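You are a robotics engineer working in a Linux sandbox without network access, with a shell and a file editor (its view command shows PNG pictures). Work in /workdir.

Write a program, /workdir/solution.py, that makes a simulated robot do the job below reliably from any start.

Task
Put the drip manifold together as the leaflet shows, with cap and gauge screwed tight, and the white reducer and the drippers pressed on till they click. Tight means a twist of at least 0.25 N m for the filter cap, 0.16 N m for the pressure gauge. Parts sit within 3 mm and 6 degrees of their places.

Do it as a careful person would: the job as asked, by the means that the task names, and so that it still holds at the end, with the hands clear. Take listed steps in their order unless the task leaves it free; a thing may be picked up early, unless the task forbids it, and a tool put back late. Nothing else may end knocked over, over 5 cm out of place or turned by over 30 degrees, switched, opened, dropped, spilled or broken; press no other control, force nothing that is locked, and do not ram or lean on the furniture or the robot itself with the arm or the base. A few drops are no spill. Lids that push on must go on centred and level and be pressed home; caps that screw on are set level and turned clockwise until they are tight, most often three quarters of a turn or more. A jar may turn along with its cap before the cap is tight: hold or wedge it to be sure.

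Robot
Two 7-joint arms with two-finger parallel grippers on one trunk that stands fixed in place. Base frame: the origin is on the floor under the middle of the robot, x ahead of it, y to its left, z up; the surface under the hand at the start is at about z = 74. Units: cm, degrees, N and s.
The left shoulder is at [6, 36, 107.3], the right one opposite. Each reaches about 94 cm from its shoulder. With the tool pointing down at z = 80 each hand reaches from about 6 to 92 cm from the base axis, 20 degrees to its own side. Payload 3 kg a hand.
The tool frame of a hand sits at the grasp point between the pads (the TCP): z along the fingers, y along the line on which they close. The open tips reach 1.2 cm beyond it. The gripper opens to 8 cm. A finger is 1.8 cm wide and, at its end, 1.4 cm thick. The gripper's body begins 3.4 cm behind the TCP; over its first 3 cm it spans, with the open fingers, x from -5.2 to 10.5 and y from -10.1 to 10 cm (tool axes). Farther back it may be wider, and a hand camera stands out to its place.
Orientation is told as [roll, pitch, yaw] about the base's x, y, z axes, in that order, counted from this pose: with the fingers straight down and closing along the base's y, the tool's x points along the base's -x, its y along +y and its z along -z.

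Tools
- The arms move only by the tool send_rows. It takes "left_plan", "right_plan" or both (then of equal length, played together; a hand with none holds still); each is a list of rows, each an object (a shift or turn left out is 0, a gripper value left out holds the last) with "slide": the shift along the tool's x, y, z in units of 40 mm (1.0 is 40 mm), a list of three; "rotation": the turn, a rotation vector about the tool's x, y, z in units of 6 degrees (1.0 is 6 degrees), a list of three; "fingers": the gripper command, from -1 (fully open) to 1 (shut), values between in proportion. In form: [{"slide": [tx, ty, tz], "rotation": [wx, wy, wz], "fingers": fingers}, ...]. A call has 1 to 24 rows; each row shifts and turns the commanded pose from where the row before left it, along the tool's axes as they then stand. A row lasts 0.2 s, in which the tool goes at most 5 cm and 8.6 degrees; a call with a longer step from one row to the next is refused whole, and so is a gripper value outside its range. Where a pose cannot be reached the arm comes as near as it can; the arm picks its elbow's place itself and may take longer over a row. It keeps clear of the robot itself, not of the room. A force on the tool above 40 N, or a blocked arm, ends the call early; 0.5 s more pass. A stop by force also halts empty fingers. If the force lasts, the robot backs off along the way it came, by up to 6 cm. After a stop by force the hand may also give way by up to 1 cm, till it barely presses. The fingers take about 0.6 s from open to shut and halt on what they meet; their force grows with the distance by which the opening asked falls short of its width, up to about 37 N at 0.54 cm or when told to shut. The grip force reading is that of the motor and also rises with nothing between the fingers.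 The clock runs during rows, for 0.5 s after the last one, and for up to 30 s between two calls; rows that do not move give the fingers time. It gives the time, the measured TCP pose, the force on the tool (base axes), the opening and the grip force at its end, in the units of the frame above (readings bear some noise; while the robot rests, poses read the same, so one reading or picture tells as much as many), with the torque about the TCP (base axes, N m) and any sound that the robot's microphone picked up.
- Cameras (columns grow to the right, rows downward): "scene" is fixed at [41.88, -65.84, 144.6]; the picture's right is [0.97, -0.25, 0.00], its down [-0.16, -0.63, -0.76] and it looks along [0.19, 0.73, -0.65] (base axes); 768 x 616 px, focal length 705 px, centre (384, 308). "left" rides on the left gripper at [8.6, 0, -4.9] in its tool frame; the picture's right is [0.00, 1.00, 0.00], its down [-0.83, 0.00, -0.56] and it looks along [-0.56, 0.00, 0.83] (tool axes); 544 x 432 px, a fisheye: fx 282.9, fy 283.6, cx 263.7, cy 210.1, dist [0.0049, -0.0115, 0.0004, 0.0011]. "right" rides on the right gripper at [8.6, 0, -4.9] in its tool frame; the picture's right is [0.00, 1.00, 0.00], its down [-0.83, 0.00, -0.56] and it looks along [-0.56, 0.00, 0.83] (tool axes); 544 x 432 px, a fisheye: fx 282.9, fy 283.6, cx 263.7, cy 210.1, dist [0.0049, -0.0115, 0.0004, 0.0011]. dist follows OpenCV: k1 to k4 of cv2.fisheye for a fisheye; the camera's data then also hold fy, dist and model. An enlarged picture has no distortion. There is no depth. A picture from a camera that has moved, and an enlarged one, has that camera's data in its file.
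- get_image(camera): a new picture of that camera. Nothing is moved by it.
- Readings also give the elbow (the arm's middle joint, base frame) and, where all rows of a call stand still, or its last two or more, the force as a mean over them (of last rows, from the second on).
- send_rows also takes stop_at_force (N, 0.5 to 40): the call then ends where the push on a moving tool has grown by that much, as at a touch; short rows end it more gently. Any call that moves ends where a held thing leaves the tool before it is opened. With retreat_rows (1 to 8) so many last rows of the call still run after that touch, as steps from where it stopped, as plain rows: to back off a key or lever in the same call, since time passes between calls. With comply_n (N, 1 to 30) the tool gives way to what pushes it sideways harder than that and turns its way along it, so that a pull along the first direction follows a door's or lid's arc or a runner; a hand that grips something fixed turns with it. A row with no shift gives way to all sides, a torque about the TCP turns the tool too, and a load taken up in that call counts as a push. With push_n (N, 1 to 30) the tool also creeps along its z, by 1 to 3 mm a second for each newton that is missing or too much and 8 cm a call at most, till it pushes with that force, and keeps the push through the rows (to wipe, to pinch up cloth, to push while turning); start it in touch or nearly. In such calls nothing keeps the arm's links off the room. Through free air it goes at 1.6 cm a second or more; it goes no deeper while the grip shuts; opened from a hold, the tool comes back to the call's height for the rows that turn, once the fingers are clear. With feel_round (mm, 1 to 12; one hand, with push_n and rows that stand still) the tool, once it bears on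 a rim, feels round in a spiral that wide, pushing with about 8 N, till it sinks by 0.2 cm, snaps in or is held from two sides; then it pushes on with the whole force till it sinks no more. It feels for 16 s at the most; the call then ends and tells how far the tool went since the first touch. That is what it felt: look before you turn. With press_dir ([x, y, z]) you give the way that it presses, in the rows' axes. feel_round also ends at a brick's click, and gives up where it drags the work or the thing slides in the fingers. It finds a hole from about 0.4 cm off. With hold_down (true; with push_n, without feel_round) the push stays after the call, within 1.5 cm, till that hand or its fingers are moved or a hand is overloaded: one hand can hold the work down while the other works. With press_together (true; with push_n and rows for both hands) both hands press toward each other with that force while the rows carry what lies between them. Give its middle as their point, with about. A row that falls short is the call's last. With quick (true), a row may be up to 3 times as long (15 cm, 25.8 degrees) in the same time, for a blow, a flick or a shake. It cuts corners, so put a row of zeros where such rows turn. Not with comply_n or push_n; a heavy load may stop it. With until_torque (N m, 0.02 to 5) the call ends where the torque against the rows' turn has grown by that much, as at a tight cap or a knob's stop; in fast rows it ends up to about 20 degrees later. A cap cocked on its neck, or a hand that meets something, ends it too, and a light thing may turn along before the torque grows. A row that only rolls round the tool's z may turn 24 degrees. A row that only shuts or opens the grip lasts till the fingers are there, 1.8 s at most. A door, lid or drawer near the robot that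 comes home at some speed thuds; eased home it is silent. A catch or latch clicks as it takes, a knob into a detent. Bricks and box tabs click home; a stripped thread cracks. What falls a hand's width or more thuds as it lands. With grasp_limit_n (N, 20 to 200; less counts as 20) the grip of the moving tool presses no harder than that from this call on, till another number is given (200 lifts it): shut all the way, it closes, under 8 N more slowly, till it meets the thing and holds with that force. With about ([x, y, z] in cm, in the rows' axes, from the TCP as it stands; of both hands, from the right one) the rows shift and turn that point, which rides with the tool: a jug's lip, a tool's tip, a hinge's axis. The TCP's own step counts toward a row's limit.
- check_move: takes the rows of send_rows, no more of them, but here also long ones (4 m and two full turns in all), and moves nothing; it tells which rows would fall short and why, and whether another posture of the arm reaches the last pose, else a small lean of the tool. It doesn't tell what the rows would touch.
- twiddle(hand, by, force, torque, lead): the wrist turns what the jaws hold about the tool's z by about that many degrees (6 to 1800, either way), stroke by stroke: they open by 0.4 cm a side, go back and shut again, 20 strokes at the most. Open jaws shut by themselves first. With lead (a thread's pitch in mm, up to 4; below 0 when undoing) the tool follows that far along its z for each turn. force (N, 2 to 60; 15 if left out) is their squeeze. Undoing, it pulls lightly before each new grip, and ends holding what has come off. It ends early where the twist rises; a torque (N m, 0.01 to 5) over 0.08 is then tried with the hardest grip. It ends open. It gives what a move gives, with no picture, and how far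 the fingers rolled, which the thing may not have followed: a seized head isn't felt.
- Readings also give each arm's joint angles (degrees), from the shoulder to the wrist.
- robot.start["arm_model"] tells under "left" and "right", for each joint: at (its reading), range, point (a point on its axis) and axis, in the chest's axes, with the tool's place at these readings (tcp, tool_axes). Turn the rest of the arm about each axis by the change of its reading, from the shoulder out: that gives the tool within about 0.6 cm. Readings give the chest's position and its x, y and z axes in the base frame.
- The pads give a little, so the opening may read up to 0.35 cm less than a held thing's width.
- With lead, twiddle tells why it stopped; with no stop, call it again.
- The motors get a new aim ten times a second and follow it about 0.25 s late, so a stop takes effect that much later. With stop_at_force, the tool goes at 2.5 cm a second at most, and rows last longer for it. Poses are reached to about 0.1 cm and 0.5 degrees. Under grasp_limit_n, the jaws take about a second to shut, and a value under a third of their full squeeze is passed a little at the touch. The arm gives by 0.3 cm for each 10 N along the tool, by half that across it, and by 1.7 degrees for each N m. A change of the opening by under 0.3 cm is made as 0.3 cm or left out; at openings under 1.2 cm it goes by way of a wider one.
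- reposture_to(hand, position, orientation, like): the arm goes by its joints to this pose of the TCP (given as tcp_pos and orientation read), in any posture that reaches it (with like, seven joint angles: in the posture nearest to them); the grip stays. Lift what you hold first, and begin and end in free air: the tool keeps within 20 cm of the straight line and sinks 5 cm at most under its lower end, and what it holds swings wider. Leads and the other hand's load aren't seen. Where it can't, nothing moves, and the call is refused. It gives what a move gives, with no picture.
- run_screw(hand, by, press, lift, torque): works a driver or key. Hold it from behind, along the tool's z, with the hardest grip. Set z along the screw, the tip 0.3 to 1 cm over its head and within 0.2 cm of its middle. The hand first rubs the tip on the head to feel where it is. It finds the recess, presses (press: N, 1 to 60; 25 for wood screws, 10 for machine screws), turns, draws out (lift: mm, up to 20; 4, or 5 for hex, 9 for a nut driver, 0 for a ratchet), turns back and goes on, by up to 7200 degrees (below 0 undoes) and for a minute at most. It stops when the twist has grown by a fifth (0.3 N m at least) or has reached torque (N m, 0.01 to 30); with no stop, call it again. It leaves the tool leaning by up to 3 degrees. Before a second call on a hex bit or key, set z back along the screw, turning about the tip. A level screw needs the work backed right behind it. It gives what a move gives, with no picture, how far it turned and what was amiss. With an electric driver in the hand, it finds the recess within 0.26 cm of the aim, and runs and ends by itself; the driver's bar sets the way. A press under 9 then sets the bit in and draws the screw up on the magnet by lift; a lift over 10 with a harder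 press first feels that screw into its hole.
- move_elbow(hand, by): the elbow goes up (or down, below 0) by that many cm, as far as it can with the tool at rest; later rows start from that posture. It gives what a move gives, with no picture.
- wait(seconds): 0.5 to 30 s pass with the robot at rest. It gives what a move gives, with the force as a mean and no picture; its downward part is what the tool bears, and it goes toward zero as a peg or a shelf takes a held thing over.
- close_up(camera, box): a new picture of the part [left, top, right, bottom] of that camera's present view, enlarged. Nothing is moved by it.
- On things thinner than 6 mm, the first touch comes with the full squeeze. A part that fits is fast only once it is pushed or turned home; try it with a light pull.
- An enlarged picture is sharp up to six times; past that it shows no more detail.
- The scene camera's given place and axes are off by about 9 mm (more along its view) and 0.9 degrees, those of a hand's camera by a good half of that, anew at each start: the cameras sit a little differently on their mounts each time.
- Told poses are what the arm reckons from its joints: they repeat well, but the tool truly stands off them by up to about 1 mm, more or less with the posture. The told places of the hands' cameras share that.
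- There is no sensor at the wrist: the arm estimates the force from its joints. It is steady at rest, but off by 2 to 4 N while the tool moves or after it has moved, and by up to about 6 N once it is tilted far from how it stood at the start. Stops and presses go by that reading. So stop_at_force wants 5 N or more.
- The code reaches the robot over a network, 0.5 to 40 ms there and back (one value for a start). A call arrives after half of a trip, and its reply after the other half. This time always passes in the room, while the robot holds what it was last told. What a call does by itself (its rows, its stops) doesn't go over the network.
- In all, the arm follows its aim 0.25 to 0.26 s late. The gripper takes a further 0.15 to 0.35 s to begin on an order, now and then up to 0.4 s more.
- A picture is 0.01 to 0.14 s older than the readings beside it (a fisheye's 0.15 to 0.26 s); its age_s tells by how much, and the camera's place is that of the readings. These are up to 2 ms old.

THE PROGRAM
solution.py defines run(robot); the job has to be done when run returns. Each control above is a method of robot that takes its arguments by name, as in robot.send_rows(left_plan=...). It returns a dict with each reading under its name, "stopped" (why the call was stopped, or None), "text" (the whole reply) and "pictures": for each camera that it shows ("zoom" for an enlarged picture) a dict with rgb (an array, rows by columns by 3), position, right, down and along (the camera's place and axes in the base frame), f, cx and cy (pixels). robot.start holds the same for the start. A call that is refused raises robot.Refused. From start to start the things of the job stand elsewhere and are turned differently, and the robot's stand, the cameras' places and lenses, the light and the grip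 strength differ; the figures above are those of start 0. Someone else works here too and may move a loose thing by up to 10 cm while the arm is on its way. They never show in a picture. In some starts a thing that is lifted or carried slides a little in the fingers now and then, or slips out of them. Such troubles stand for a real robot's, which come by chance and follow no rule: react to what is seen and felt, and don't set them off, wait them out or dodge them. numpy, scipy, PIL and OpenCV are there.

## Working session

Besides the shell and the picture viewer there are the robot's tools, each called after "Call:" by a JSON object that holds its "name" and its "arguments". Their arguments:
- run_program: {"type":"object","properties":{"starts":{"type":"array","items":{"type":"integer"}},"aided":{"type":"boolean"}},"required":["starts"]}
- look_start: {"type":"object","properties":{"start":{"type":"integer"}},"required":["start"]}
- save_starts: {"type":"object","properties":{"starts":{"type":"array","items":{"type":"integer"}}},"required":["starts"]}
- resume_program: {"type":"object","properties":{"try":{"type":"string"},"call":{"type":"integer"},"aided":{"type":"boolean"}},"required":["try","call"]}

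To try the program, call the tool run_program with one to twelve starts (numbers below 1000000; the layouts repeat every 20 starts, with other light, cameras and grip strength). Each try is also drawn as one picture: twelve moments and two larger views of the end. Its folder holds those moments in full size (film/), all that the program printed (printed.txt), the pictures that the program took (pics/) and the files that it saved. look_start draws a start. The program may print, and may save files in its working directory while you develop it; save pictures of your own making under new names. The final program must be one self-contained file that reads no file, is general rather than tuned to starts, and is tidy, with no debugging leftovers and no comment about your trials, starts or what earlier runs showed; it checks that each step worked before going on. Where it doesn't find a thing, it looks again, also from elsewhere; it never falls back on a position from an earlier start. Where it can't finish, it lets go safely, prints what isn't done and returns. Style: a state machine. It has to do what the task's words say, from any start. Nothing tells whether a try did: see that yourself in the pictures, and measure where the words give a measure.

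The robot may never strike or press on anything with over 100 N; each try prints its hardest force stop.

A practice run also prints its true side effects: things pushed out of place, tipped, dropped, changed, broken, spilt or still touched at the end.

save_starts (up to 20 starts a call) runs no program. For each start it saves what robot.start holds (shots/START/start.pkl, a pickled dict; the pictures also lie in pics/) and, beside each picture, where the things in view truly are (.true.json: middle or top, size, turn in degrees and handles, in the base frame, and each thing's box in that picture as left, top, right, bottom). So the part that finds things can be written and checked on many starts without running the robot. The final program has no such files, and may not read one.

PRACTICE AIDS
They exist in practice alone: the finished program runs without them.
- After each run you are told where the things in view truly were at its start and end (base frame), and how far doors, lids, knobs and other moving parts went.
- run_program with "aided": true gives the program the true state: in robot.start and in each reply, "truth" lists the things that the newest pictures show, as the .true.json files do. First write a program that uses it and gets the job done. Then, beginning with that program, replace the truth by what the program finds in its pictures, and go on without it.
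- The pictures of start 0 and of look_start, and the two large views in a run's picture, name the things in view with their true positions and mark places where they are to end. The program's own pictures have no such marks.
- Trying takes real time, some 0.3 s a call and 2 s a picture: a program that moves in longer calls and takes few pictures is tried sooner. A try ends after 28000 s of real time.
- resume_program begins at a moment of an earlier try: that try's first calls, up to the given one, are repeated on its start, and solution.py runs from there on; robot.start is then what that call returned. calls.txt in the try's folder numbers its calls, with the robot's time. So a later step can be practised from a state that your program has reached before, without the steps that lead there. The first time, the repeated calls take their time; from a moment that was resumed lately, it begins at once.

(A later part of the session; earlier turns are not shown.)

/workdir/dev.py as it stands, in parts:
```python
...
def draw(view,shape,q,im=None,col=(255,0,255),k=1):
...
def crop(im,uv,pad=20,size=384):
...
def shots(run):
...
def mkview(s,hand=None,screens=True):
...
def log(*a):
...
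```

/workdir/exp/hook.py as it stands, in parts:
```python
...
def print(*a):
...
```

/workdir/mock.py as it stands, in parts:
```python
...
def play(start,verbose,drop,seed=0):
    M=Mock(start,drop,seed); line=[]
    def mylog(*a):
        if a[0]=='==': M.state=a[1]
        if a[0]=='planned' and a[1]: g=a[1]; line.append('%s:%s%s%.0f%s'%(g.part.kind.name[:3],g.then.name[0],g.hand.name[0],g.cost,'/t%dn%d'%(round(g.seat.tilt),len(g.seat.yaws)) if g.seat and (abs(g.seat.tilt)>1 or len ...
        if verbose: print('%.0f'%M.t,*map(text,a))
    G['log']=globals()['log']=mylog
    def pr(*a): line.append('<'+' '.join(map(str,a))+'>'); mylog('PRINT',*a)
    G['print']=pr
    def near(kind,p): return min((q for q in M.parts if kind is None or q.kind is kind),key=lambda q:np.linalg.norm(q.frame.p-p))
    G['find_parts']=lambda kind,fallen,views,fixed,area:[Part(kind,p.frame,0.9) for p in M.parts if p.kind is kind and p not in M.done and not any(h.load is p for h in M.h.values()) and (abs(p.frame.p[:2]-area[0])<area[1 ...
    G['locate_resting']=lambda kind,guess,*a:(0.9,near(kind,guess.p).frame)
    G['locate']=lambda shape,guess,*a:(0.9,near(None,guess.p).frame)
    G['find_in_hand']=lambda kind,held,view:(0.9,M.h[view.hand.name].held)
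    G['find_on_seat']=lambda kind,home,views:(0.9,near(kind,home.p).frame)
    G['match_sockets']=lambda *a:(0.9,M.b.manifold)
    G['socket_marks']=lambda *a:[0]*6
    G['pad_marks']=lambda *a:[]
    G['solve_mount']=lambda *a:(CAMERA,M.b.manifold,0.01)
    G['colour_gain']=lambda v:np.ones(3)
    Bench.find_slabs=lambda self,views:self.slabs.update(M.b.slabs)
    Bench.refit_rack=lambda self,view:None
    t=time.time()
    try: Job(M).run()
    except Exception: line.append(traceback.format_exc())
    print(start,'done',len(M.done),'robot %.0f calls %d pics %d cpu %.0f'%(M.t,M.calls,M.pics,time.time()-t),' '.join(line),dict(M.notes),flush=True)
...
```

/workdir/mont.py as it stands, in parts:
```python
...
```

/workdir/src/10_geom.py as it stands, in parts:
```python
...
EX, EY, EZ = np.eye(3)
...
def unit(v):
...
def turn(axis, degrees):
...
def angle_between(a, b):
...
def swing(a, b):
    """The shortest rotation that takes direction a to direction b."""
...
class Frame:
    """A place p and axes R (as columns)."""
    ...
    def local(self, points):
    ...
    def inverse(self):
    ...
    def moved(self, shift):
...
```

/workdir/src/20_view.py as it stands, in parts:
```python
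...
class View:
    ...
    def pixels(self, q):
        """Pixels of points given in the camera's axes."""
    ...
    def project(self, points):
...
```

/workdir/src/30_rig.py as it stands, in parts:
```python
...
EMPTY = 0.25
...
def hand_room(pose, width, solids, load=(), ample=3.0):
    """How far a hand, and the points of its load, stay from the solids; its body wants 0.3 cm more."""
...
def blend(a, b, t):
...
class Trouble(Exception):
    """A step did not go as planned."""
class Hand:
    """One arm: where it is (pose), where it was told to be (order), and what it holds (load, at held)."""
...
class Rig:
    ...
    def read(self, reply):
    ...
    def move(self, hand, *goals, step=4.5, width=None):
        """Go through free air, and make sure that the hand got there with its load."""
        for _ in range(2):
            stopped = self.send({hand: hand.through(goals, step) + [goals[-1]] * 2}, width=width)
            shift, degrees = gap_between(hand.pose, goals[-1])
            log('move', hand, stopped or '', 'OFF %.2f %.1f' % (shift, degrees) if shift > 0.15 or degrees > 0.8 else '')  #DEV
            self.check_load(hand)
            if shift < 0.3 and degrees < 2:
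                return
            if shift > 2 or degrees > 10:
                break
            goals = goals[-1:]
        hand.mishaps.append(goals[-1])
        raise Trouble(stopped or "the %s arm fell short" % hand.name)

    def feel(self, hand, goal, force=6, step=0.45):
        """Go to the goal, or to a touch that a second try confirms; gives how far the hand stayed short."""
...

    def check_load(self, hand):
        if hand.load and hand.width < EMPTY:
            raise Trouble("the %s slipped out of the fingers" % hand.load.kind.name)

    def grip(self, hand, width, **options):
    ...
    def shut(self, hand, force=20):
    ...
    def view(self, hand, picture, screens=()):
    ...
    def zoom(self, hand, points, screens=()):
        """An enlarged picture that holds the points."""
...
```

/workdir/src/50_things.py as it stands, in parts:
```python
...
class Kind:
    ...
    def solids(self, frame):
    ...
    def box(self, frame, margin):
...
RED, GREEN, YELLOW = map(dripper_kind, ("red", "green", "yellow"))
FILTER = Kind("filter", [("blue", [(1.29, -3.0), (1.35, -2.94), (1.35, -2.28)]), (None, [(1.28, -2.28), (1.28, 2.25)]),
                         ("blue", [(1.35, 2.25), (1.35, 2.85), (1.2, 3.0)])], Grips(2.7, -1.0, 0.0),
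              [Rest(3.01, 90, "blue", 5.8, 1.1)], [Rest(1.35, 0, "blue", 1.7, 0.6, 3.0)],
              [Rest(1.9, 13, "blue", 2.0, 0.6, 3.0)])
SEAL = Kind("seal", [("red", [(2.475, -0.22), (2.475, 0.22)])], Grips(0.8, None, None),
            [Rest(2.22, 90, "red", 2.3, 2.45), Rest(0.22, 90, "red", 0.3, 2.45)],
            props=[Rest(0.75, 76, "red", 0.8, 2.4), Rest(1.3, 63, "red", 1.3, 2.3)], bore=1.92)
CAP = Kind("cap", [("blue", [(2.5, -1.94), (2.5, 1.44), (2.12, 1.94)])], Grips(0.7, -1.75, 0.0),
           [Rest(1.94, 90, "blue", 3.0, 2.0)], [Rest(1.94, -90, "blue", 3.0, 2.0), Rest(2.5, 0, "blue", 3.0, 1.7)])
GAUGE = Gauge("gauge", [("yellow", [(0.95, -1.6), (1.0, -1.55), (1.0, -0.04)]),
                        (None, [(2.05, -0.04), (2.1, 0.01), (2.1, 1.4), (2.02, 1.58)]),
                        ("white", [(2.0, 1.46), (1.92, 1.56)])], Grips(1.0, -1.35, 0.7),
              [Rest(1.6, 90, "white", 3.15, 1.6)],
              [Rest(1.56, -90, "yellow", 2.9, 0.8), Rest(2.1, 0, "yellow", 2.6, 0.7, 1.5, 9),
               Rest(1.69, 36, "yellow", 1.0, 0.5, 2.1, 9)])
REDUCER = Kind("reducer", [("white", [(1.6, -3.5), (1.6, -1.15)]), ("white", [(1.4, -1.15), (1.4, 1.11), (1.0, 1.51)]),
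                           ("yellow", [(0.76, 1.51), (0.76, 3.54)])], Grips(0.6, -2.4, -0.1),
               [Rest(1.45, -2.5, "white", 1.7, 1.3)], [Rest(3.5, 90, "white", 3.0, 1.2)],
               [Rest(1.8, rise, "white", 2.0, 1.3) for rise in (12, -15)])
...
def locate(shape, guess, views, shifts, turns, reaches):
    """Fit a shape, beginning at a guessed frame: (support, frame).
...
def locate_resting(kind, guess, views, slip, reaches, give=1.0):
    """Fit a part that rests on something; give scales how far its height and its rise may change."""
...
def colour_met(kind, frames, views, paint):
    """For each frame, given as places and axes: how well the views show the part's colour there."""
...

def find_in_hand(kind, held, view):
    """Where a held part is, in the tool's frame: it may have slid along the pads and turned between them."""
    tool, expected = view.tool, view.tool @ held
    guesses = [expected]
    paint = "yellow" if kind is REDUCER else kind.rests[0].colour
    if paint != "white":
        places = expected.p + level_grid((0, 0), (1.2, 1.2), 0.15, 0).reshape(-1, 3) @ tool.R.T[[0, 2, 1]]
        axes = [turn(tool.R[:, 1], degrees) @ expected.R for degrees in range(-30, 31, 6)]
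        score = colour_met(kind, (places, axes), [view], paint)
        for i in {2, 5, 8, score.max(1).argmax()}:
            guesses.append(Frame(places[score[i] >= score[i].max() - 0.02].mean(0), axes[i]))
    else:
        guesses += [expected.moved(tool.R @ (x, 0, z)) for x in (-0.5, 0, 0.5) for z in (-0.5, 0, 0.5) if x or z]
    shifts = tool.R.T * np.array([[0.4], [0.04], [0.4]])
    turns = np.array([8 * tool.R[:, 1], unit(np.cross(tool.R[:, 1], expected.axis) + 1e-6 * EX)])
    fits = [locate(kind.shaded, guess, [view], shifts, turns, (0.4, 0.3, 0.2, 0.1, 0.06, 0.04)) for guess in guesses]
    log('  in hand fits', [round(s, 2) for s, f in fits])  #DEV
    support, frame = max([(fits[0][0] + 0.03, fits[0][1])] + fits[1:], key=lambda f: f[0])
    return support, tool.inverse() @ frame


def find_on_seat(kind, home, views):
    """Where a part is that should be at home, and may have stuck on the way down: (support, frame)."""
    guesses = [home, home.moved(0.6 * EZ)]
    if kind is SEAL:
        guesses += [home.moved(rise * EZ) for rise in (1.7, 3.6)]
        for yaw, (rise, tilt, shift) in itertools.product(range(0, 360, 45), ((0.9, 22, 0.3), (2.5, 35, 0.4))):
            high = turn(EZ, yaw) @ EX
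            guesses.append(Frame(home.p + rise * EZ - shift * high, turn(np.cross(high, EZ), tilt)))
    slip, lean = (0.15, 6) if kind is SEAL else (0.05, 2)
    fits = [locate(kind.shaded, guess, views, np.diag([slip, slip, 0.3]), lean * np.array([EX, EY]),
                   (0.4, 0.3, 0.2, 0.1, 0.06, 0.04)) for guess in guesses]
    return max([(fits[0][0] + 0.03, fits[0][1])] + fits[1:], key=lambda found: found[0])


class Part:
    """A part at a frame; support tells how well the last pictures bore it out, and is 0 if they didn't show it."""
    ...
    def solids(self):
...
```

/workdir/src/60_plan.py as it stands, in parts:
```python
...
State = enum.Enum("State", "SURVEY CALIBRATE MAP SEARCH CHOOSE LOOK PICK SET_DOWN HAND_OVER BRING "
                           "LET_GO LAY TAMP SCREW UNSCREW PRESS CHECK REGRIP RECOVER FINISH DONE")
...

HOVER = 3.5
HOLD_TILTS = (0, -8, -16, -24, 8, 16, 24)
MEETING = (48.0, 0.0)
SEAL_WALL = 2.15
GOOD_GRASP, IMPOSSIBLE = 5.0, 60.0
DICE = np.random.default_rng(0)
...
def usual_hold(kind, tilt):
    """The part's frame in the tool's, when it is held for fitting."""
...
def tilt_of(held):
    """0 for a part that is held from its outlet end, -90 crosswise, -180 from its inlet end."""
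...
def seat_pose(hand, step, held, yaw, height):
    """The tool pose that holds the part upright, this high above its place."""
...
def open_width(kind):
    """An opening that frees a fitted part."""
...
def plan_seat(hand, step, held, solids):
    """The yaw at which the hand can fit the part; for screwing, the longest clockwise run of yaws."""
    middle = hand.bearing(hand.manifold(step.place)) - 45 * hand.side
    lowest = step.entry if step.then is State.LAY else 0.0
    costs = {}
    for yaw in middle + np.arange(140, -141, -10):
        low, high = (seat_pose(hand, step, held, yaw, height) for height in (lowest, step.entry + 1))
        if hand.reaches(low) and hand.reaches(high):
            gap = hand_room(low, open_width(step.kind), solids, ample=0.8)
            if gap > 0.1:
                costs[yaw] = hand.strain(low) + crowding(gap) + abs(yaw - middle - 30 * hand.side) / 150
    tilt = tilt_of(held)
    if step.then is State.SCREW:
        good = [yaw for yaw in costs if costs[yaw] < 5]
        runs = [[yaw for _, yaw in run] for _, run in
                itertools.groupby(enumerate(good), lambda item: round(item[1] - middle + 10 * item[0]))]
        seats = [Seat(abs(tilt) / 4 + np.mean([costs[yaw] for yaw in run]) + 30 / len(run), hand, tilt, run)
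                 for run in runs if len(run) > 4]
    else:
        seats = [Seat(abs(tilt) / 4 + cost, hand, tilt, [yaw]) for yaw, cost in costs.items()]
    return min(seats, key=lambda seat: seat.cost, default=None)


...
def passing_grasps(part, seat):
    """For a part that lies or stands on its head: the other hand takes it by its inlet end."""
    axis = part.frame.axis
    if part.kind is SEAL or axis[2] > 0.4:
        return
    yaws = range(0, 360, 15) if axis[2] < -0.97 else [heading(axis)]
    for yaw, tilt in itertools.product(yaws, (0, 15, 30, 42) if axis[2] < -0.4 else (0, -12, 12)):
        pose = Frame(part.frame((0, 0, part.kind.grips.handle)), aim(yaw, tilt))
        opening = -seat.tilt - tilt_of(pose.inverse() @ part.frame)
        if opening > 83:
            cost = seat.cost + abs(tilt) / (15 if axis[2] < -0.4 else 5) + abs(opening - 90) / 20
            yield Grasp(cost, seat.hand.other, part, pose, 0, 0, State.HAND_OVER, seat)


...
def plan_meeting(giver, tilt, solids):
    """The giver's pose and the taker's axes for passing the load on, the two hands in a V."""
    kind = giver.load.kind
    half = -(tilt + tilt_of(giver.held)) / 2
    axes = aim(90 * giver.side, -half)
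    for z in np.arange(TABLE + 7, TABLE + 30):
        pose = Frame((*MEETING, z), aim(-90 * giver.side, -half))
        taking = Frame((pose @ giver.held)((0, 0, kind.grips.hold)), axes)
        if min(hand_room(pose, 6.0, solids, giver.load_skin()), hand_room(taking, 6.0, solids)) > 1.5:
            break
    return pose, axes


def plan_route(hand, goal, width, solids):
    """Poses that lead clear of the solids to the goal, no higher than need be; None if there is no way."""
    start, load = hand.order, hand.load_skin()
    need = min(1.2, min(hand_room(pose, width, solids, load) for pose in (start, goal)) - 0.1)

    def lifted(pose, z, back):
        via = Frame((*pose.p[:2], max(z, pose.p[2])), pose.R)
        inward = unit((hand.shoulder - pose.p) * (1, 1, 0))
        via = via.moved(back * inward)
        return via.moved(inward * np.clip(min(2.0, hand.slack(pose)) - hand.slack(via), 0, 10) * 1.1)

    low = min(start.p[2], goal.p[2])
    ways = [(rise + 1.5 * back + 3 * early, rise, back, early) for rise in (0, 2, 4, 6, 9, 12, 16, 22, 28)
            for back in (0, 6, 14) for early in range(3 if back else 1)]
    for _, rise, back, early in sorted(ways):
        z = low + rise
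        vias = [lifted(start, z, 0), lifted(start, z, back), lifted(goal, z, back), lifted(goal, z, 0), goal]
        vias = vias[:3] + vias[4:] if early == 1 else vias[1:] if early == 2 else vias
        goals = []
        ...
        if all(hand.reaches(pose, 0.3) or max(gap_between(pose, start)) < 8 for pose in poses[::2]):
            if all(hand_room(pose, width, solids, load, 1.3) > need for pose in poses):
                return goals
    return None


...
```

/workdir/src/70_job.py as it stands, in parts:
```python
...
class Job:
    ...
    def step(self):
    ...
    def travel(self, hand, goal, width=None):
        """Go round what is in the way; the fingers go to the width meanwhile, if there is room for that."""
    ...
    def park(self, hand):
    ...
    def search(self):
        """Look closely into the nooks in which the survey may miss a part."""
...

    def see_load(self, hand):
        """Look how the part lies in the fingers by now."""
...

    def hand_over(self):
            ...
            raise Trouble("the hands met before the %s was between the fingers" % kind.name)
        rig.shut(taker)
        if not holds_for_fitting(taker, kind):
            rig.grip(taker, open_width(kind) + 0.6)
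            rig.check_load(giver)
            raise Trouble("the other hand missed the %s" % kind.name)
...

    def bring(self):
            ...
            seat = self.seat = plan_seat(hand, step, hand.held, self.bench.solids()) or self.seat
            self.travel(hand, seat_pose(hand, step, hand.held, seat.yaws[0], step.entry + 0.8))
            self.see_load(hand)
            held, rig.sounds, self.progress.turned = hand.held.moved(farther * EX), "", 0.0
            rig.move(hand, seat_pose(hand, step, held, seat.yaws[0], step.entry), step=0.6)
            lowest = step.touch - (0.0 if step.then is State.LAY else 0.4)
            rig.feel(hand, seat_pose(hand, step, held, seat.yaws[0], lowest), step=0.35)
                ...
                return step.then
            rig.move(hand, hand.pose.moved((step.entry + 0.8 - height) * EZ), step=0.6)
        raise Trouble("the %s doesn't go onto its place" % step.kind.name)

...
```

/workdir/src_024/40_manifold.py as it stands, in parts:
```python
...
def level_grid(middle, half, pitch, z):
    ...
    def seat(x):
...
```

```bash
cd /workdir; cp -r src src_026; python3 - <<'EOF'
import re
p='src/50_things.py'; s=open(p).read()
a=s.index('def find_in_hand'); b=s.index('def find_on_seat')
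s=s[:a]+'''def find_in_hand(holder, view):
    """Where a held part is, in the tool's frame: it may have slid along the pads and turned between them.

    In the other hand's view it may seem off across the pads as well, as each arm has its own reckoning.
    """
    kind, tool, expected = holder.load.kind, holder.pose, holder.pose @ holder.held
    guesses = [expected]
    paint = "yellow" if kind is REDUCER else kind.rests[0].colour
    if paint != "white":
        places = expected.p + level_grid((0, 0), (1.2, 1.2), 0.15, 0).reshape(-1, 3) @ tool.R.T[[0, 2, 1]]
        axes = [turn(tool.R[:, 1], degrees) @ expected.R for degrees in range(-30, 31, 6)]
        score = colour_met(kind, (places, axes), [view], paint)
        for i in {2, 5, 8, score.max(1).argmax()}:
            guesses.append(Frame(places[score[i] >= score[i].max() - 0.02].mean(0), axes[i]))
    else:
        guesses += [expected.moved(tool.R @ (x, 0, z)) for x in (-0.5, 0, 0.5) for z in (-0.5, 0, 0.5) if x or z]
    aside, skew = (0.04, 1) if view.hand is holder else (0.25, 3)
    shifts = tool.R.T * np.array([[0.4], [aside], [0.4]])
    turns = np.array([8 * tool.R[:, 1], skew * unit(np.cross(tool.R[:, 1], expected.axis) + 1e-6 * EX)])
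    fits = [locate(kind.shaded, guess, [view], shifts, turns, (0.4, 0.3, 0.2, 0.1, 0.06, 0.04)) for guess in guesses]
    log('  in hand fits', [round(float(s), 2) for s, f in fits])  #DEV
    support, frame = max([(fits[0][0] + 0.03, fits[0][1])] + fits[1:], key=lambda f: f[0])
    return support, tool.inverse() @ frame


'''+s[b:]
open(p,'w').write(s)
EOF
cat > t30.py <<'EOF'
# taker's view with multi-start, from the nominal held
import dev,sys
from dev import *
K={k.name:k for k in (RED,GREEN,YELLOW,FILTER,SEAL,CAP,GAUGE,REDUCER)}
tiles=[]
for run in sys.argv[1:]:
    S=shots(run); nominal=None; last=None
    for i,s in enumerate(S):
        if 'sharpen' in s['who']: nominal=None
        if 'hand_over' not in s['who']: continue
        (hn,(kn,p,R)),=s['loads'].items()
        if nominal is None: nominal=Frame(p,R)
        if hn==s['cam']: continue
        key=tuple(np.round(s['poses'][s['cam']][0],1))
        if key==last: continue
        last=key
        v=mkview(s); h=Hand(hn,1); h.pose=v.poses[hn]; h.load=Part(K[kn],None); h.held=nominal
        fits=[]; dev.log=lambda *a:fits.append(a[1])
        sup,held=find_in_hand(h,v)
        print(run,i,kn,'%.2f'%sup,held.p-nominal.p,'turn %.1f'%angle_between(held.axis,nominal.axis),fits[0])
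        q=v.camera.local((h.pose@held)(K[kn].shaded.points))
        im=draw(v,K[kn].shaded,q); tiles.append(crop(im,v.pixels(q),40,300))
n=8; tiles+= [np.zeros_like(tiles[0])]*(-len(tiles)%n)
cv2.imwrite('v/t30.png',np.vstack([np.hstack(tiles[i:i+n]) for i in range(0,len(tiles),n)])[:,:,::-1])
EOF
export OMP_NUM_THREADS=1; python3 t30.py 026_start105 026_start107 026_start110 026_start115
```

```text
026_start105 90 reducer 0.71 [-0.15  -0.333 -0.249] turn 1.3 [0.68, 0.62, 0.62, 0.52, 0.7]
026_start105 97 red dripper 1.02 [ 0.281 -0.366  0.064] turn 2.1 [0.99, 0.53, 0.94, 0.62, 0.92]
026_start105 104 red dripper 1.03 [ 0.273 -0.29   0.075] turn 1.6 [1.0, 0.96, 0.92, 0.68, 0.97]
026_start105 111 red dripper 1.03 [ 0.135 -0.284  0.196] turn 0.4 [1.0, 0.89, 0.9, 0.87, 0.9]
026_start105 123 red dripper 1.03 [ 0.01  -0.328  0.178] turn 0.3 [1.0, 0.86, 0.89, 0.99, 0.99]
026_start105 130 red dripper 0.97 [ 0.148 -0.342  0.078] turn 3.9 [0.94, 0.9, 0.95, 0.88, 0.95]
026_start105 137 green dripper 1.03 [ 0.092 -0.272  0.078] turn 0.5 [1.0, 0.96, 1.0, 0.95, 1.0]
026_start105 144 green dripper 1.03 [ 0.147 -0.297  0.065] turn 0.7 [1.0, 0.94, 1.0, 1.0, 1.0]
026_start105 154 yellow dripper 1.02 [ 0.038 -0.372  0.239] turn 1.0 [0.99, 0.53, 0.56, 0.7, 0.48]
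026_start105 161 yellow dripper 1.03 [ 0.082 -0.304  0.277] turn 0.9 [1.0, 0.85, 0.93, 0.9, 0.91]
026_start105 171 yellow dripper 0.97 [ 0.056 -0.365  0.285] turn 3.5 [0.94, 0.91, 0.83, 0.84, 0.91]
026_start107 52 reducer 0.78 [ 0.033  0.004 -0.083] turn 2.7 [0.75, 0.44, 0.43, 0.43, 0.75]
026_start107 59 red dripper 1.02 [ 0.15  -0.01  -0.344] turn 0.0 [0.99, 1.0, 1.0, 0.88, 1.0]
026_start107 66 red dripper 1.01 [ 0.15  -0.026 -0.275] turn 1.3 [0.98, 0.9, 0.9, 1.0, 1.0]
026_start107 73 green dripper 0.97 [ 0.227 -0.007 -0.288] turn 0.5 [0.94, 0.88, 0.97, 0.97]
026_start107 83 green dripper 1.03 [ 0.151 -0.017 -0.081] turn 0.7 [1.0, 0.94, 0.98, 1.0, 1.0]
026_start107 93 yellow dripper 0.98 [ 0.101 -0.028 -0.314] turn 0.1 [0.9, 0.9, 0.98, 0.9, 0.93]
026_start107 95 yellow dripper 1.03 [ 0.007 -0.03  -0.004] turn 0.6 [1.0, 0.86, 0.97, 0.82, 0.97]
026_start107 97 yellow dripper 1.03 [-0.084 -0.04   0.047] turn 1.4 [1.0, 0.84, 0.92, 0.82, 0.94]
026_start107 104 yellow dripper 1.03 [ 0.067 -0.031 -0.104] turn 1.8 [1.0, 0.86, 1.0, 0.88, 0.95]
026_start107 114 yellow dripper 0.98 [ 0.092 -0.068 -0.23 ] turn 0.5 [0.95, 0.96, 0.96, 0.86, 0.97]
026_start110 67 reducer 0.68 [ 0.388  0.002 -0.168] turn 3.4 [0.65, 0.47, 0.5, 0.45, 0.64]
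026_start110 74 red dripper 1.03 [ 0.214  0.021 -0.219] turn 0.4 [1.0, 0.86, 0.88, 0.98, 0.98]
026_start110 84 red dripper 1.03 [ 0.221  0.009 -0.156] turn 0.6 [1.0, 0.93, 0.94, 0.96, 0.96]
026_start110 91 green dripper 1.03 [-0.032  0.007 -0.055] turn 0.3 [1.0, 0.94, 0.98, 0.98]
026_start110 98 green dripper 1.01 [ 0.202 -0.016 -0.177] turn 0.4 [0.98, 0.95, 1.0, 1.0]
026_start110 105 yellow dripper 1.02 [0.005 0.011 0.003] turn 0.5 [0.99, 0.94, 0.98, 0.93, 1.0]
026_start110 115 yellow dripper 0.95 [-0.041  0.047 -0.061] turn 4.1 [0.92, 0.88, 0.85, 0.86, 0.91]
026_start115 60 reducer 0.68 [ 0.039 -0.065 -0.144] turn 3.7 [0.65, 0.59, 0.37, 0.43, 0.66]
026_start115 67 red dripper 1.03 [-0.016 -0.03  -0.114] turn 0.8 [1.0, 0.86, 0.95, 0.87, 0.95]
026_start115 86 red dripper 1.03 [-0.029 -0.035 -0.046] turn 1.2 [1.0, 1.0, 0.98, 0.97, 0.99]
026_start115 88 red dripper 1.03 [-0.001 -0.068 -0.032] turn 0.8 [1.0, 1.0, 0.99, 1.0, 1.0]
026_start115 98 green dripper 1.03 [ 0.01  -0.048  0.005] turn 0.3 [1.0, 0.9, 0.95, 1.0]
026_start115 108 green dripper 1.03 [ 0.088 -0.043 -0.101] turn 0.5 [1.0, 0.92, 1.0, 1.0]
026_start115 118 yellow dripper 1.03 [-0.082 -0.021  0.066] turn 1.5 [1.0, 0.93, 1.0, 0.86, 1.0]
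026_start115 128 yellow dripper 1.03 [-0.12  -0.024  0.046] turn 1.9 [1.0, 0.9, 1.0, 0.85, 1.0]
```

```bash
cd /workdir; cat > t31.py <<'EOF'
# taker's view with multi-start, from perturbed helds
import dev,sys
from dev import *
K={k.name:k for k in (RED,GREEN,YELLOW,FILTER,SEAL,CAP,GAUGE,REDUCER)}
rng=np.random.default_rng(1); tot=Counter()
for run in sys.argv[1:]:
    S=shots(run); nominal=None; last=None; n=0
    for i,s in enumerate(S):
        if 'sharpen' in s['who']: nominal=None
        if 'hand_over' not in s['who']: continue
        (hn,(kn,p,R)),=s['loads'].items()
        if nominal is None: nominal=Frame(p,R); first=True
        if hn==s['cam'] or not first: continue
        first=False
        if np.linalg.norm(p-nominal.p)>0.4: continue
        v=mkview(s); h=Hand(hn,1); h.pose=v.poses[hn]; h.load=Part(K[kn],None); h.held=nominal
        sup0,true=find_in_hand(h,v); out=[]
        for k in range(12 if kn=='reducer' else 3):
            d=rng.uniform(-0.6,0.6,3)*(1,0,1); a=rng.uniform(-18,18)
            h.held=Frame(d,turn(EY,a))@nominal
            sup,held=find_in_hand(h,v); e=np.linalg.norm(held.p-true.p); t=angle_between(held.axis,true.axis)
            ok=e<0.3 and t<5; tot[kn=='reducer',ok]+=1
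            out.append('%.2f'%sup+('' if ok else '(BAD %.1f %.0f)'%(e,t)))
        print(run,i,kn,'%.2f'%sup0,*out)
print(tot)
EOF
export OMP_NUM_THREADS=1; python3 t31.py 026_start105 026_start107 026_start110 026_start115
```

```text
026_start105 90 reducer 0.71 0.62(BAD 0.2 11) 0.68 0.68 0.71 0.70 0.68 0.70 0.71 0.68 0.68 0.71 0.68
026_start105 123 red dripper 1.03 1.03 1.00 1.03
026_start105 137 green dripper 1.03 1.00 1.03 1.03
026_start105 144 green dripper 1.03 1.03 1.00 1.03
026_start107 52 reducer 0.78 0.78 0.78 0.78 0.78 0.75 0.78 0.78 0.78 0.78 0.78 0.78 0.78
026_start107 66 red dripper 1.01 1.00 1.01 1.00
026_start107 73 green dripper 0.97 1.00 1.03 1.00
026_start107 83 green dripper 1.03 1.00 1.00 1.00
026_start107 104 yellow dripper 1.03 1.03 1.03 1.03
026_start110 67 reducer 0.68 0.65 0.68 0.64 0.64 0.58(BAD 0.2 9) 0.67 0.68 0.65 0.68 0.67 0.64 0.64
026_start110 74 red dripper 1.03 1.03 1.00 1.03
026_start110 84 red dripper 1.03 1.03 1.00 1.03
026_start110 91 green dripper 1.03 1.03 1.03 1.03
026_start110 98 green dripper 1.01 0.97(BAD 0.2 12) 1.00 1.01
026_start110 105 yellow dripper 1.02 0.98(BAD 0.4 0) 1.02 0.97(BAD 0.2 13)
026_start115 60 reducer 0.68 0.69 0.66 0.66 0.68 0.68 0.69 0.66 0.66 0.69 0.69 0.68 0.66
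026_start115 67 red dripper 1.03 1.00 0.97 1.03
026_start115 98 green dripper 1.03 1.00 1.03 1.03
026_start115 108 green dripper 1.03 1.00 1.03 1.03
Counter({(True, True): 46, (False, True): 42, (False, False): 3, (True, False): 2})
```

View /workdir/v/t30.png

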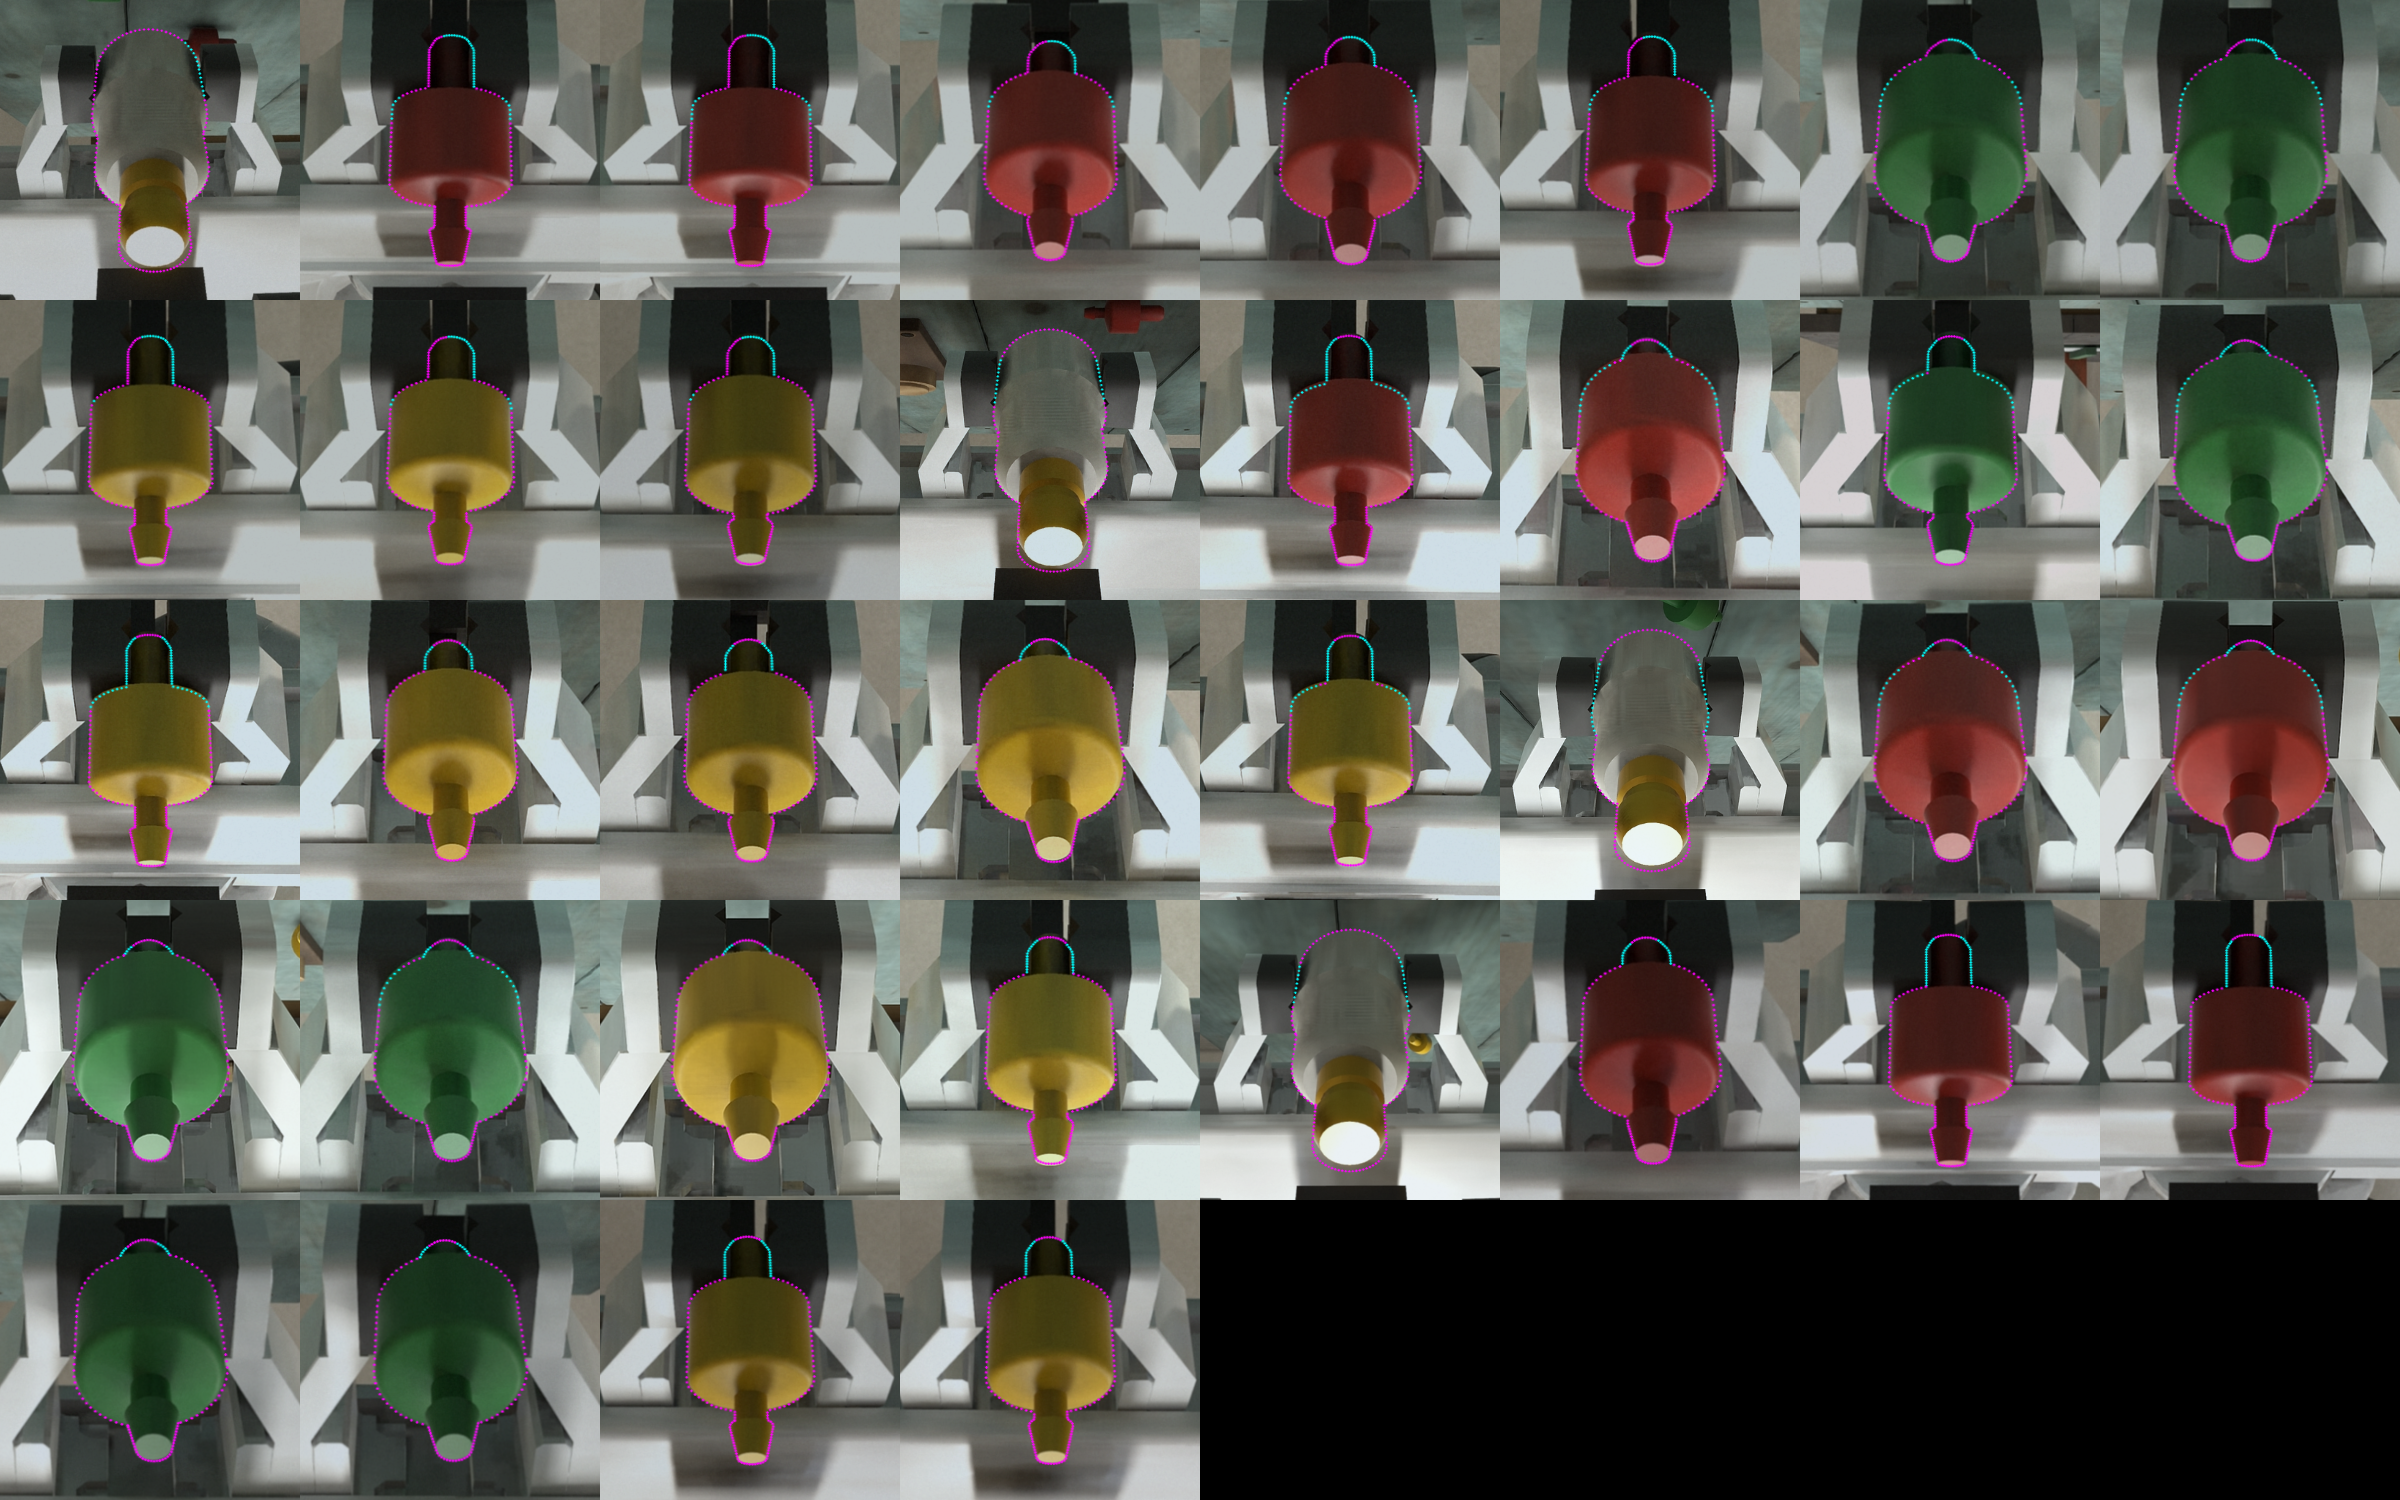

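```bash
cd /workdir; cat > t32.py <<'EOF'
import dev,sys
from dev import *
import re
tiles=[]
for run in ['026_start107','026_start110']:
    S=shots(run); L=open(f'runs/{run}/log.txt').read().splitlines(); st=''
    for j,l in enumerate(L):
        if '==' in l: st=l
        m=re.search(r'\[pic (\d+) ',l)
        if m and 'reducer' in st and 'sharpen' in L[j+1] and 'PICK' in st:
            v=mkview(S[int(m.group(1))]); a=re.findall(r'\[([^\]]*)\]',L[j+1]); p,ax=[np.array(x.split(),float) for x in a[1:3]]
            fr=Frame(p,swing(EZ,unit(ax))); sup,fr=locate_resting(REDUCER,fr,[v],0.2,(0.2,0.1,0.05),0.5)
            e=unit(np.cross(fr.axis,v.camera.p-fr.p))
            zz,rr=np.meshgrid(np.arange(-4,4,0.01),np.arange(-2,2,0.01))
            uv=v.project(fr.p+zz[...,None]*fr.axis+rr[...,None]*e).astype(np.float32)
            im=cv2.remap(np.clip(v.rgb*1.3,0,255).astype(np.uint8),uv,None,cv2.INTER_CUBIC)
            for z in np.arange(-4,4,0.5): cv2.line(im,(int((z+4)*100),0),(int((z+4)*100),20 if z%1 else 40),(255,0,255),1)
            for r in (-1.5,-1,-.5,.5,1,1.5): cv2.line(im,(770,int((r+2)*100)),(800,int((r+2)*100)),(255,0,255),1)
            tiles.append(im); print(run,m.group(1),sup,angle_between(fr.axis,v.camera.p-fr.p))
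tiles=tiles[:4]+[tiles[0]*0]*(4-len(tiles))
cv2.imwrite('v/t32.png',np.vstack([np.hstack(tiles[:2]),np.hstack(tiles[2:4])])[:,:,::-1])
EOF
export OMP_NUM_THREADS=1; python3 t32.py
```

```text
026_start107 50 0.8760330578512396 146.69130582335916
026_start110 53 0.8441558441558441 46.40175891866669
026_start110 56 0.8813559322033898 148.25802845100384
026_start110 65 0.8677685950413223 147.194938910674
```

View /workdir/v/t32.png

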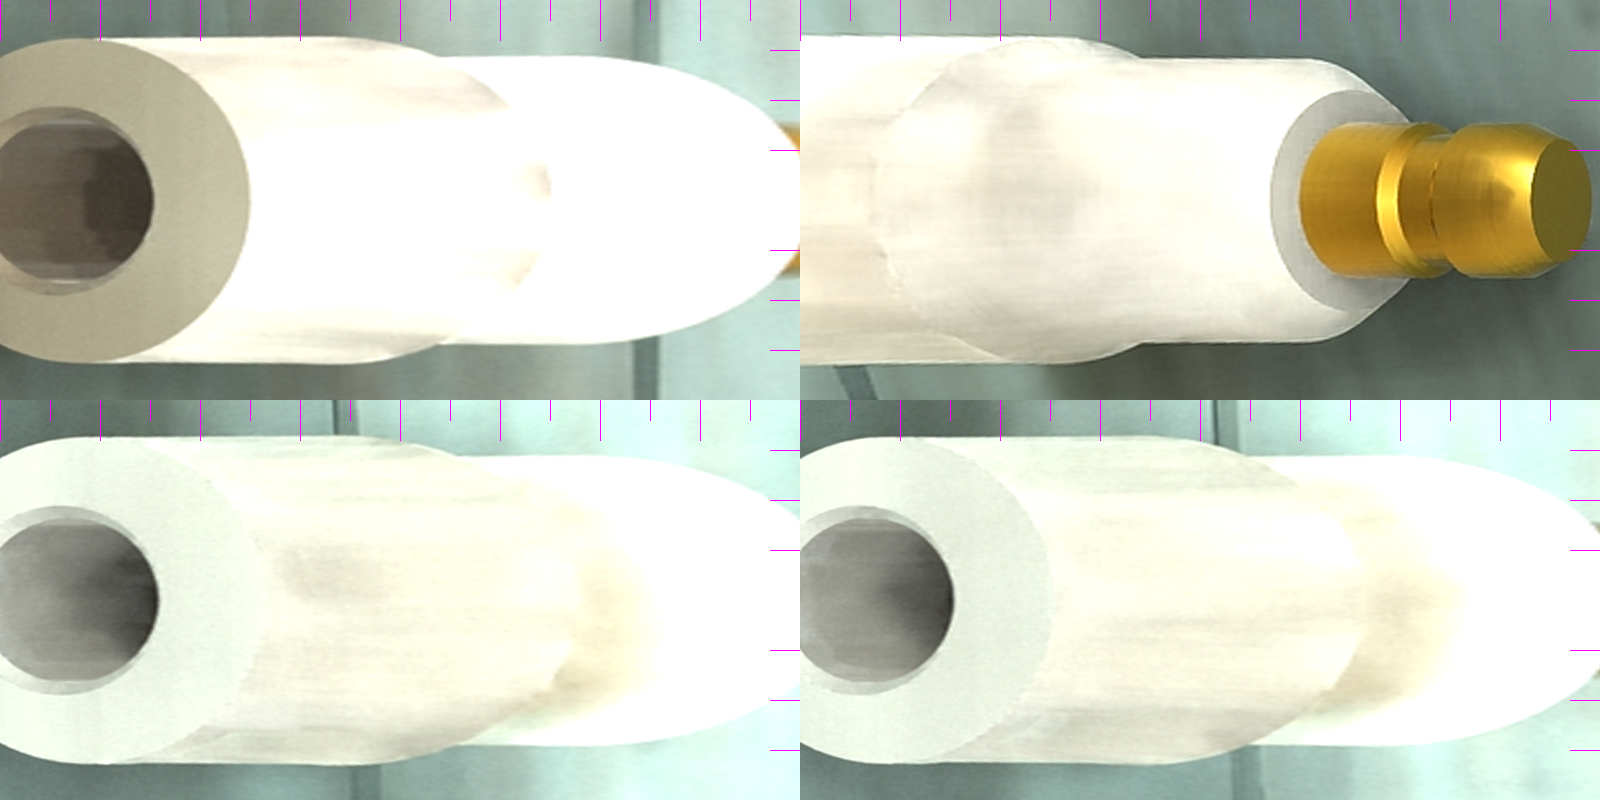

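```bash
cd /workdir; python3 - <<'EOF'
def sub(p,a,b,n=1):
    s=open(p).read(); assert s.count(a)==n,(p,a,s.count(a)); open(p,'w').write(s.replace(a,b))
p='src/50_things.py'
sub(p,'''("white", [(1.4, -1.15), (1.4, 1.11), (1.0, 1.51)]),
                           ("yellow", [(0.76, 1.51), (0.76, 3.54)])], Grips''','''("white", [(1.4, -1.15), (1.4, 1.11), (1.1, 1.51)]),
                           ("yellow", [(0.76, 1.51), (0.76, 3.1), (0.62, 3.54)])], Grips''')
p='src/30_rig.py'
sub(p,'''            self.check_load(hand)
            if shift < 0.3''','''            self.check_load(hand, stopped)
            if shift < 0.3''')
sub(p,'''            self.check_load(hand)
            if not stopped or''','''            self.check_load(hand, stopped)
            if not stopped or''')
sub(p,'''    def check_load(self, hand):
        if hand.load and hand.width < EMPTY:''','''    def check_load(self, hand, stopped=None):
        if hand.load and (hand.width < EMPTY or "left the tool" in (stopped or "")):''')
p='src/60_plan.py'
sub(p,'''HOVER = 3.5
''','''HOVER = 3.5
APPROACH = 2.5
''')
sub(p,'''MEETING = (48.0, 0.0)
''','''MEETING = (48.0, 0.0)
NARROWEST_V = 83.0
''')
sub(p,"for height in (lowest, step.entry + 1))","for height in (lowest, step.entry + APPROACH))")
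sub(p,"        if opening > 83:","        if opening > NARROWEST_V:")
sub(p,"hand_room(taking, 6.0, solids)) > 1.5:","hand_room(taking, 6.0, solids)) > 2.5:")
sub(p,'''    need = min(1.2, min(hand_room(pose, width, solids, load) for pose in (start, goal)) - 0.1)
''','''    need = min(2.0 if hand.load else 1.2, min(hand_room(pose, width, solids, load) for pose in (start, goal)) - 0.1)
''')
sub(p,"hand_room(pose, width, solids, load, 1.3) > need","hand_room(pose, width, solids, load, need + 0.1) > need")
p='src/70_job.py'
s=open(p).read()
a=s.index('    def see_load'); b=s.index('        rig.shut(taker)')
s=s[:a]+'''    def see_load(self, holder, viewer):
        """How the part lies in the holder's fingers by now, or None if it doesn't show."""
        view = self.rig.zoom(viewer, holder.load.kind.box(holder.pose @ holder.held, 1.2))
        support, held = find_in_hand(holder, view)
        log('in hand' if holder is viewer else 'by taker', '%.2f' % support, held.p - holder.held.p, 'turn %.1f' % angle_between(held.axis, holder.held.axis), held.p, held.axis)  #DEV
        return held if support > 0.4 else None

    def hand_over(self):
        """The other hand looks at the part and takes it along its axis; if it has turned, the hands meet anew."""
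        rig, giver, taker = self.rig, self.hand, self.hand.other
        part, kind, width = giver.load, giver.load.kind, open_width(giver.load.kind) + 0.6
        seats = [seat for seat in self.seats if seat.hand is taker and -seat.tilt - tilt_of(giver.held) > NARROWEST_V - 4]
        if not seats:
            return State.SET_DOWN
        self.seat = min(seats, key=lambda seat: seat.cost)
        meeting, axes = plan_meeting(giver, self.seat.tilt, self.bench.solids())
        self.travel(giver, meeting)

        def taking(back):
            frame = giver.pose @ giver.held
            along = swing(axes @ usual_hold(kind, self.seat.tilt).axis, frame.axis) @ axes
            return Frame(frame((0, 0, kind.grips.hold)), along).slid((0, 0, -back))

        self.travel(taker, taking(6 + kind.ends[1]), width)
        rig.move(taker, taking(2.5 + kind.ends[1]), step=2.5)
        rig.check_load(giver)
        expected, seen = giver.held, self.see_load(giver, taker)
        if not seen:
            raise Trouble("the %s doesn't show to the other hand" % kind.name)
        giver.held = seen
        gap = hand_room(taking(0), width, giver.solids())
        log('gap between hands %.2f' % gap)  #DEV
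        if angle_between(seen.axis, expected.axis) > 7 or gap < -0.2:
            self.progress.setbacks += 0.5
            rig.move(taker, taker.pose.slid((0, 0, -6)), step=2.5)
            self.park(taker)
            return State.HAND_OVER if angle_between(seen.axis, expected.axis) > 7 else State.SET_DOWN
        rig.move(taker, taking(2.4), step=1.5)
        if rig.feel(taker, taking(0), force=7, step=0.5) > 0.35:
            raise Trouble("the hands met before the %s was between the fingers" % kind.name)
        frame = giver.pose @ giver.held
'''+s[b:]
open(p,'w').write(s)
sub(p,"            rig.grip(taker, open_width(kind) + 0.6)\n","            rig.grip(taker, width)\n")
sub(p,'''seat.yaws[0], step.entry + 0.8))
            self.see_load(hand)
            held, rig.sounds, self.progress.turned = hand.held.moved(farther * EX), "", 0.0
            rig.move(hand, seat_pose(hand, step, held, seat.yaws[0], step.entry), step=0.6)
''','''seat.yaws[0], step.entry + APPROACH))
            seen = self.see_load(hand, hand) or hand.held
            slid = np.linalg.norm(seen.p - hand.held.p) > 0.2 or angle_between(seen.axis, hand.held.axis) > 3
            hand.held = seen if slid else blend(hand.held, seen, 0.5)
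            held, rig.sounds, self.progress.turned = hand.held.moved(farther * EX), "", 0.0
            rig.move(hand, *(seat_pose(hand, step, held, seat.yaws[0], step.entry + over) for over in (1, 0)), step=1)
''')
sub(p,"rig.move(hand, hand.pose.moved((step.entry + 0.8 - height) * EZ), step=0.6)","rig.move(hand, hand.pose.moved((step.entry + APPROACH - height) * EZ), step=1)")
sub('mock.py',"lambda kind,held,view:(0.9,M.h[view.hand.name].held)","lambda holder,view:(0.9,M.h[holder.name].held)")
EOF
export OMP_NUM_THREADS=1; python3 t30.py 026_start105 026_start107 026_start110 026_start115 | grep reducer; (python3 mock.py -v 0 | grep "gap betw\|done" | cut -c1-400) ; python3 mock.py 1 5 | cut -c1-600
```

```text
026_start105 90 reducer 0.77 [-0.156 -0.333 -0.244] turn 1.3 [0.74, 0.54, 0.54, 0.44, 0.74]
026_start107 52 reducer 0.84 [ 0.025  0.005 -0.073] turn 2.6 [0.81, 0.49, 0.35, 0.37, 0.61]
026_start110 67 reducer 0.75 [ 0.391  0.002 -0.172] turn 3.5 [0.72, 0.52, 0.43, 0.47, 0.72]
026_start115 60 reducer 0.74 [ 0.036 -0.065 -0.14 ] turn 3.6 [0.71, 0.56, 0.39, 0.53, 0.46]
426 gap between hands 0.83
483 gap between hands 0.30
537 gap between hands 0.29
623 gap between hands 0.30
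709 gap between hands 0.30
766 gap between hands 0.29
850 gap between hands 0.30
0 done 11 robot 887 calls 404 pics 93 cpu 61 fil:Bl1 sea:Sl0 sea:Bl0 cap:Bl2/t0n29 <the cap resists with 0.45 N m> gau:Bl4/t0n10 <the gauge resists with 0.45 N m> red:Sl1 red:Hr0 red:Hr2 red:Hl2 gre:Sr5 gre:Hl4 gre:Sr6 gre:Hr2 yel:Hr7 yel:Sr5 yel:Hr2 <The manifold is put together.> {'CHECK:hand hits': 1}
1 done 11 robot 883 calls 401 pics 95 cpu 42 red:Sl4 fil:Bl1 sea:Sl0 sea:Bl0 cap:Bl2/t0n29 <the cap resists with 0.45 N m> gau:Bl4/t0n11 <the gauge resists with 0.45 N m> red:Hr6/t-8n1 red:Hr2 red:Hl2 gre:Sr2 gre:Hl2 gre:Sr5 gre:Hl2 yel:Hr7/t-8n1 yel:Sr0 yel:Hl2 <The manifold is put together.> {'CHECK:hand hits': 1, 'SET_DOWN:hand hits': 1}
5 done 11 robot 1010 calls 464 pics 93 cpu 111 gre:Sr17 fil:Bl3 sea:Sl0 sea:Bl1 cap:Bl3/t0n28 <the cap resists with 0.45 N m> gau:Br10/t-16n6 <the gauge resists with 0.45 N m> red:Sl6 red:Hr0 red:Hl7/t-8n1 red:Hl2 gre:Hl4 gre:Hl3 yel:Sr0 yel:Hl5/t-8n1 yel:Sr5 yel:Hl2 <The manifold is put together.> {'SET_DOWN:hand hits': 1, 'CHECK:hand hits': 1}
```

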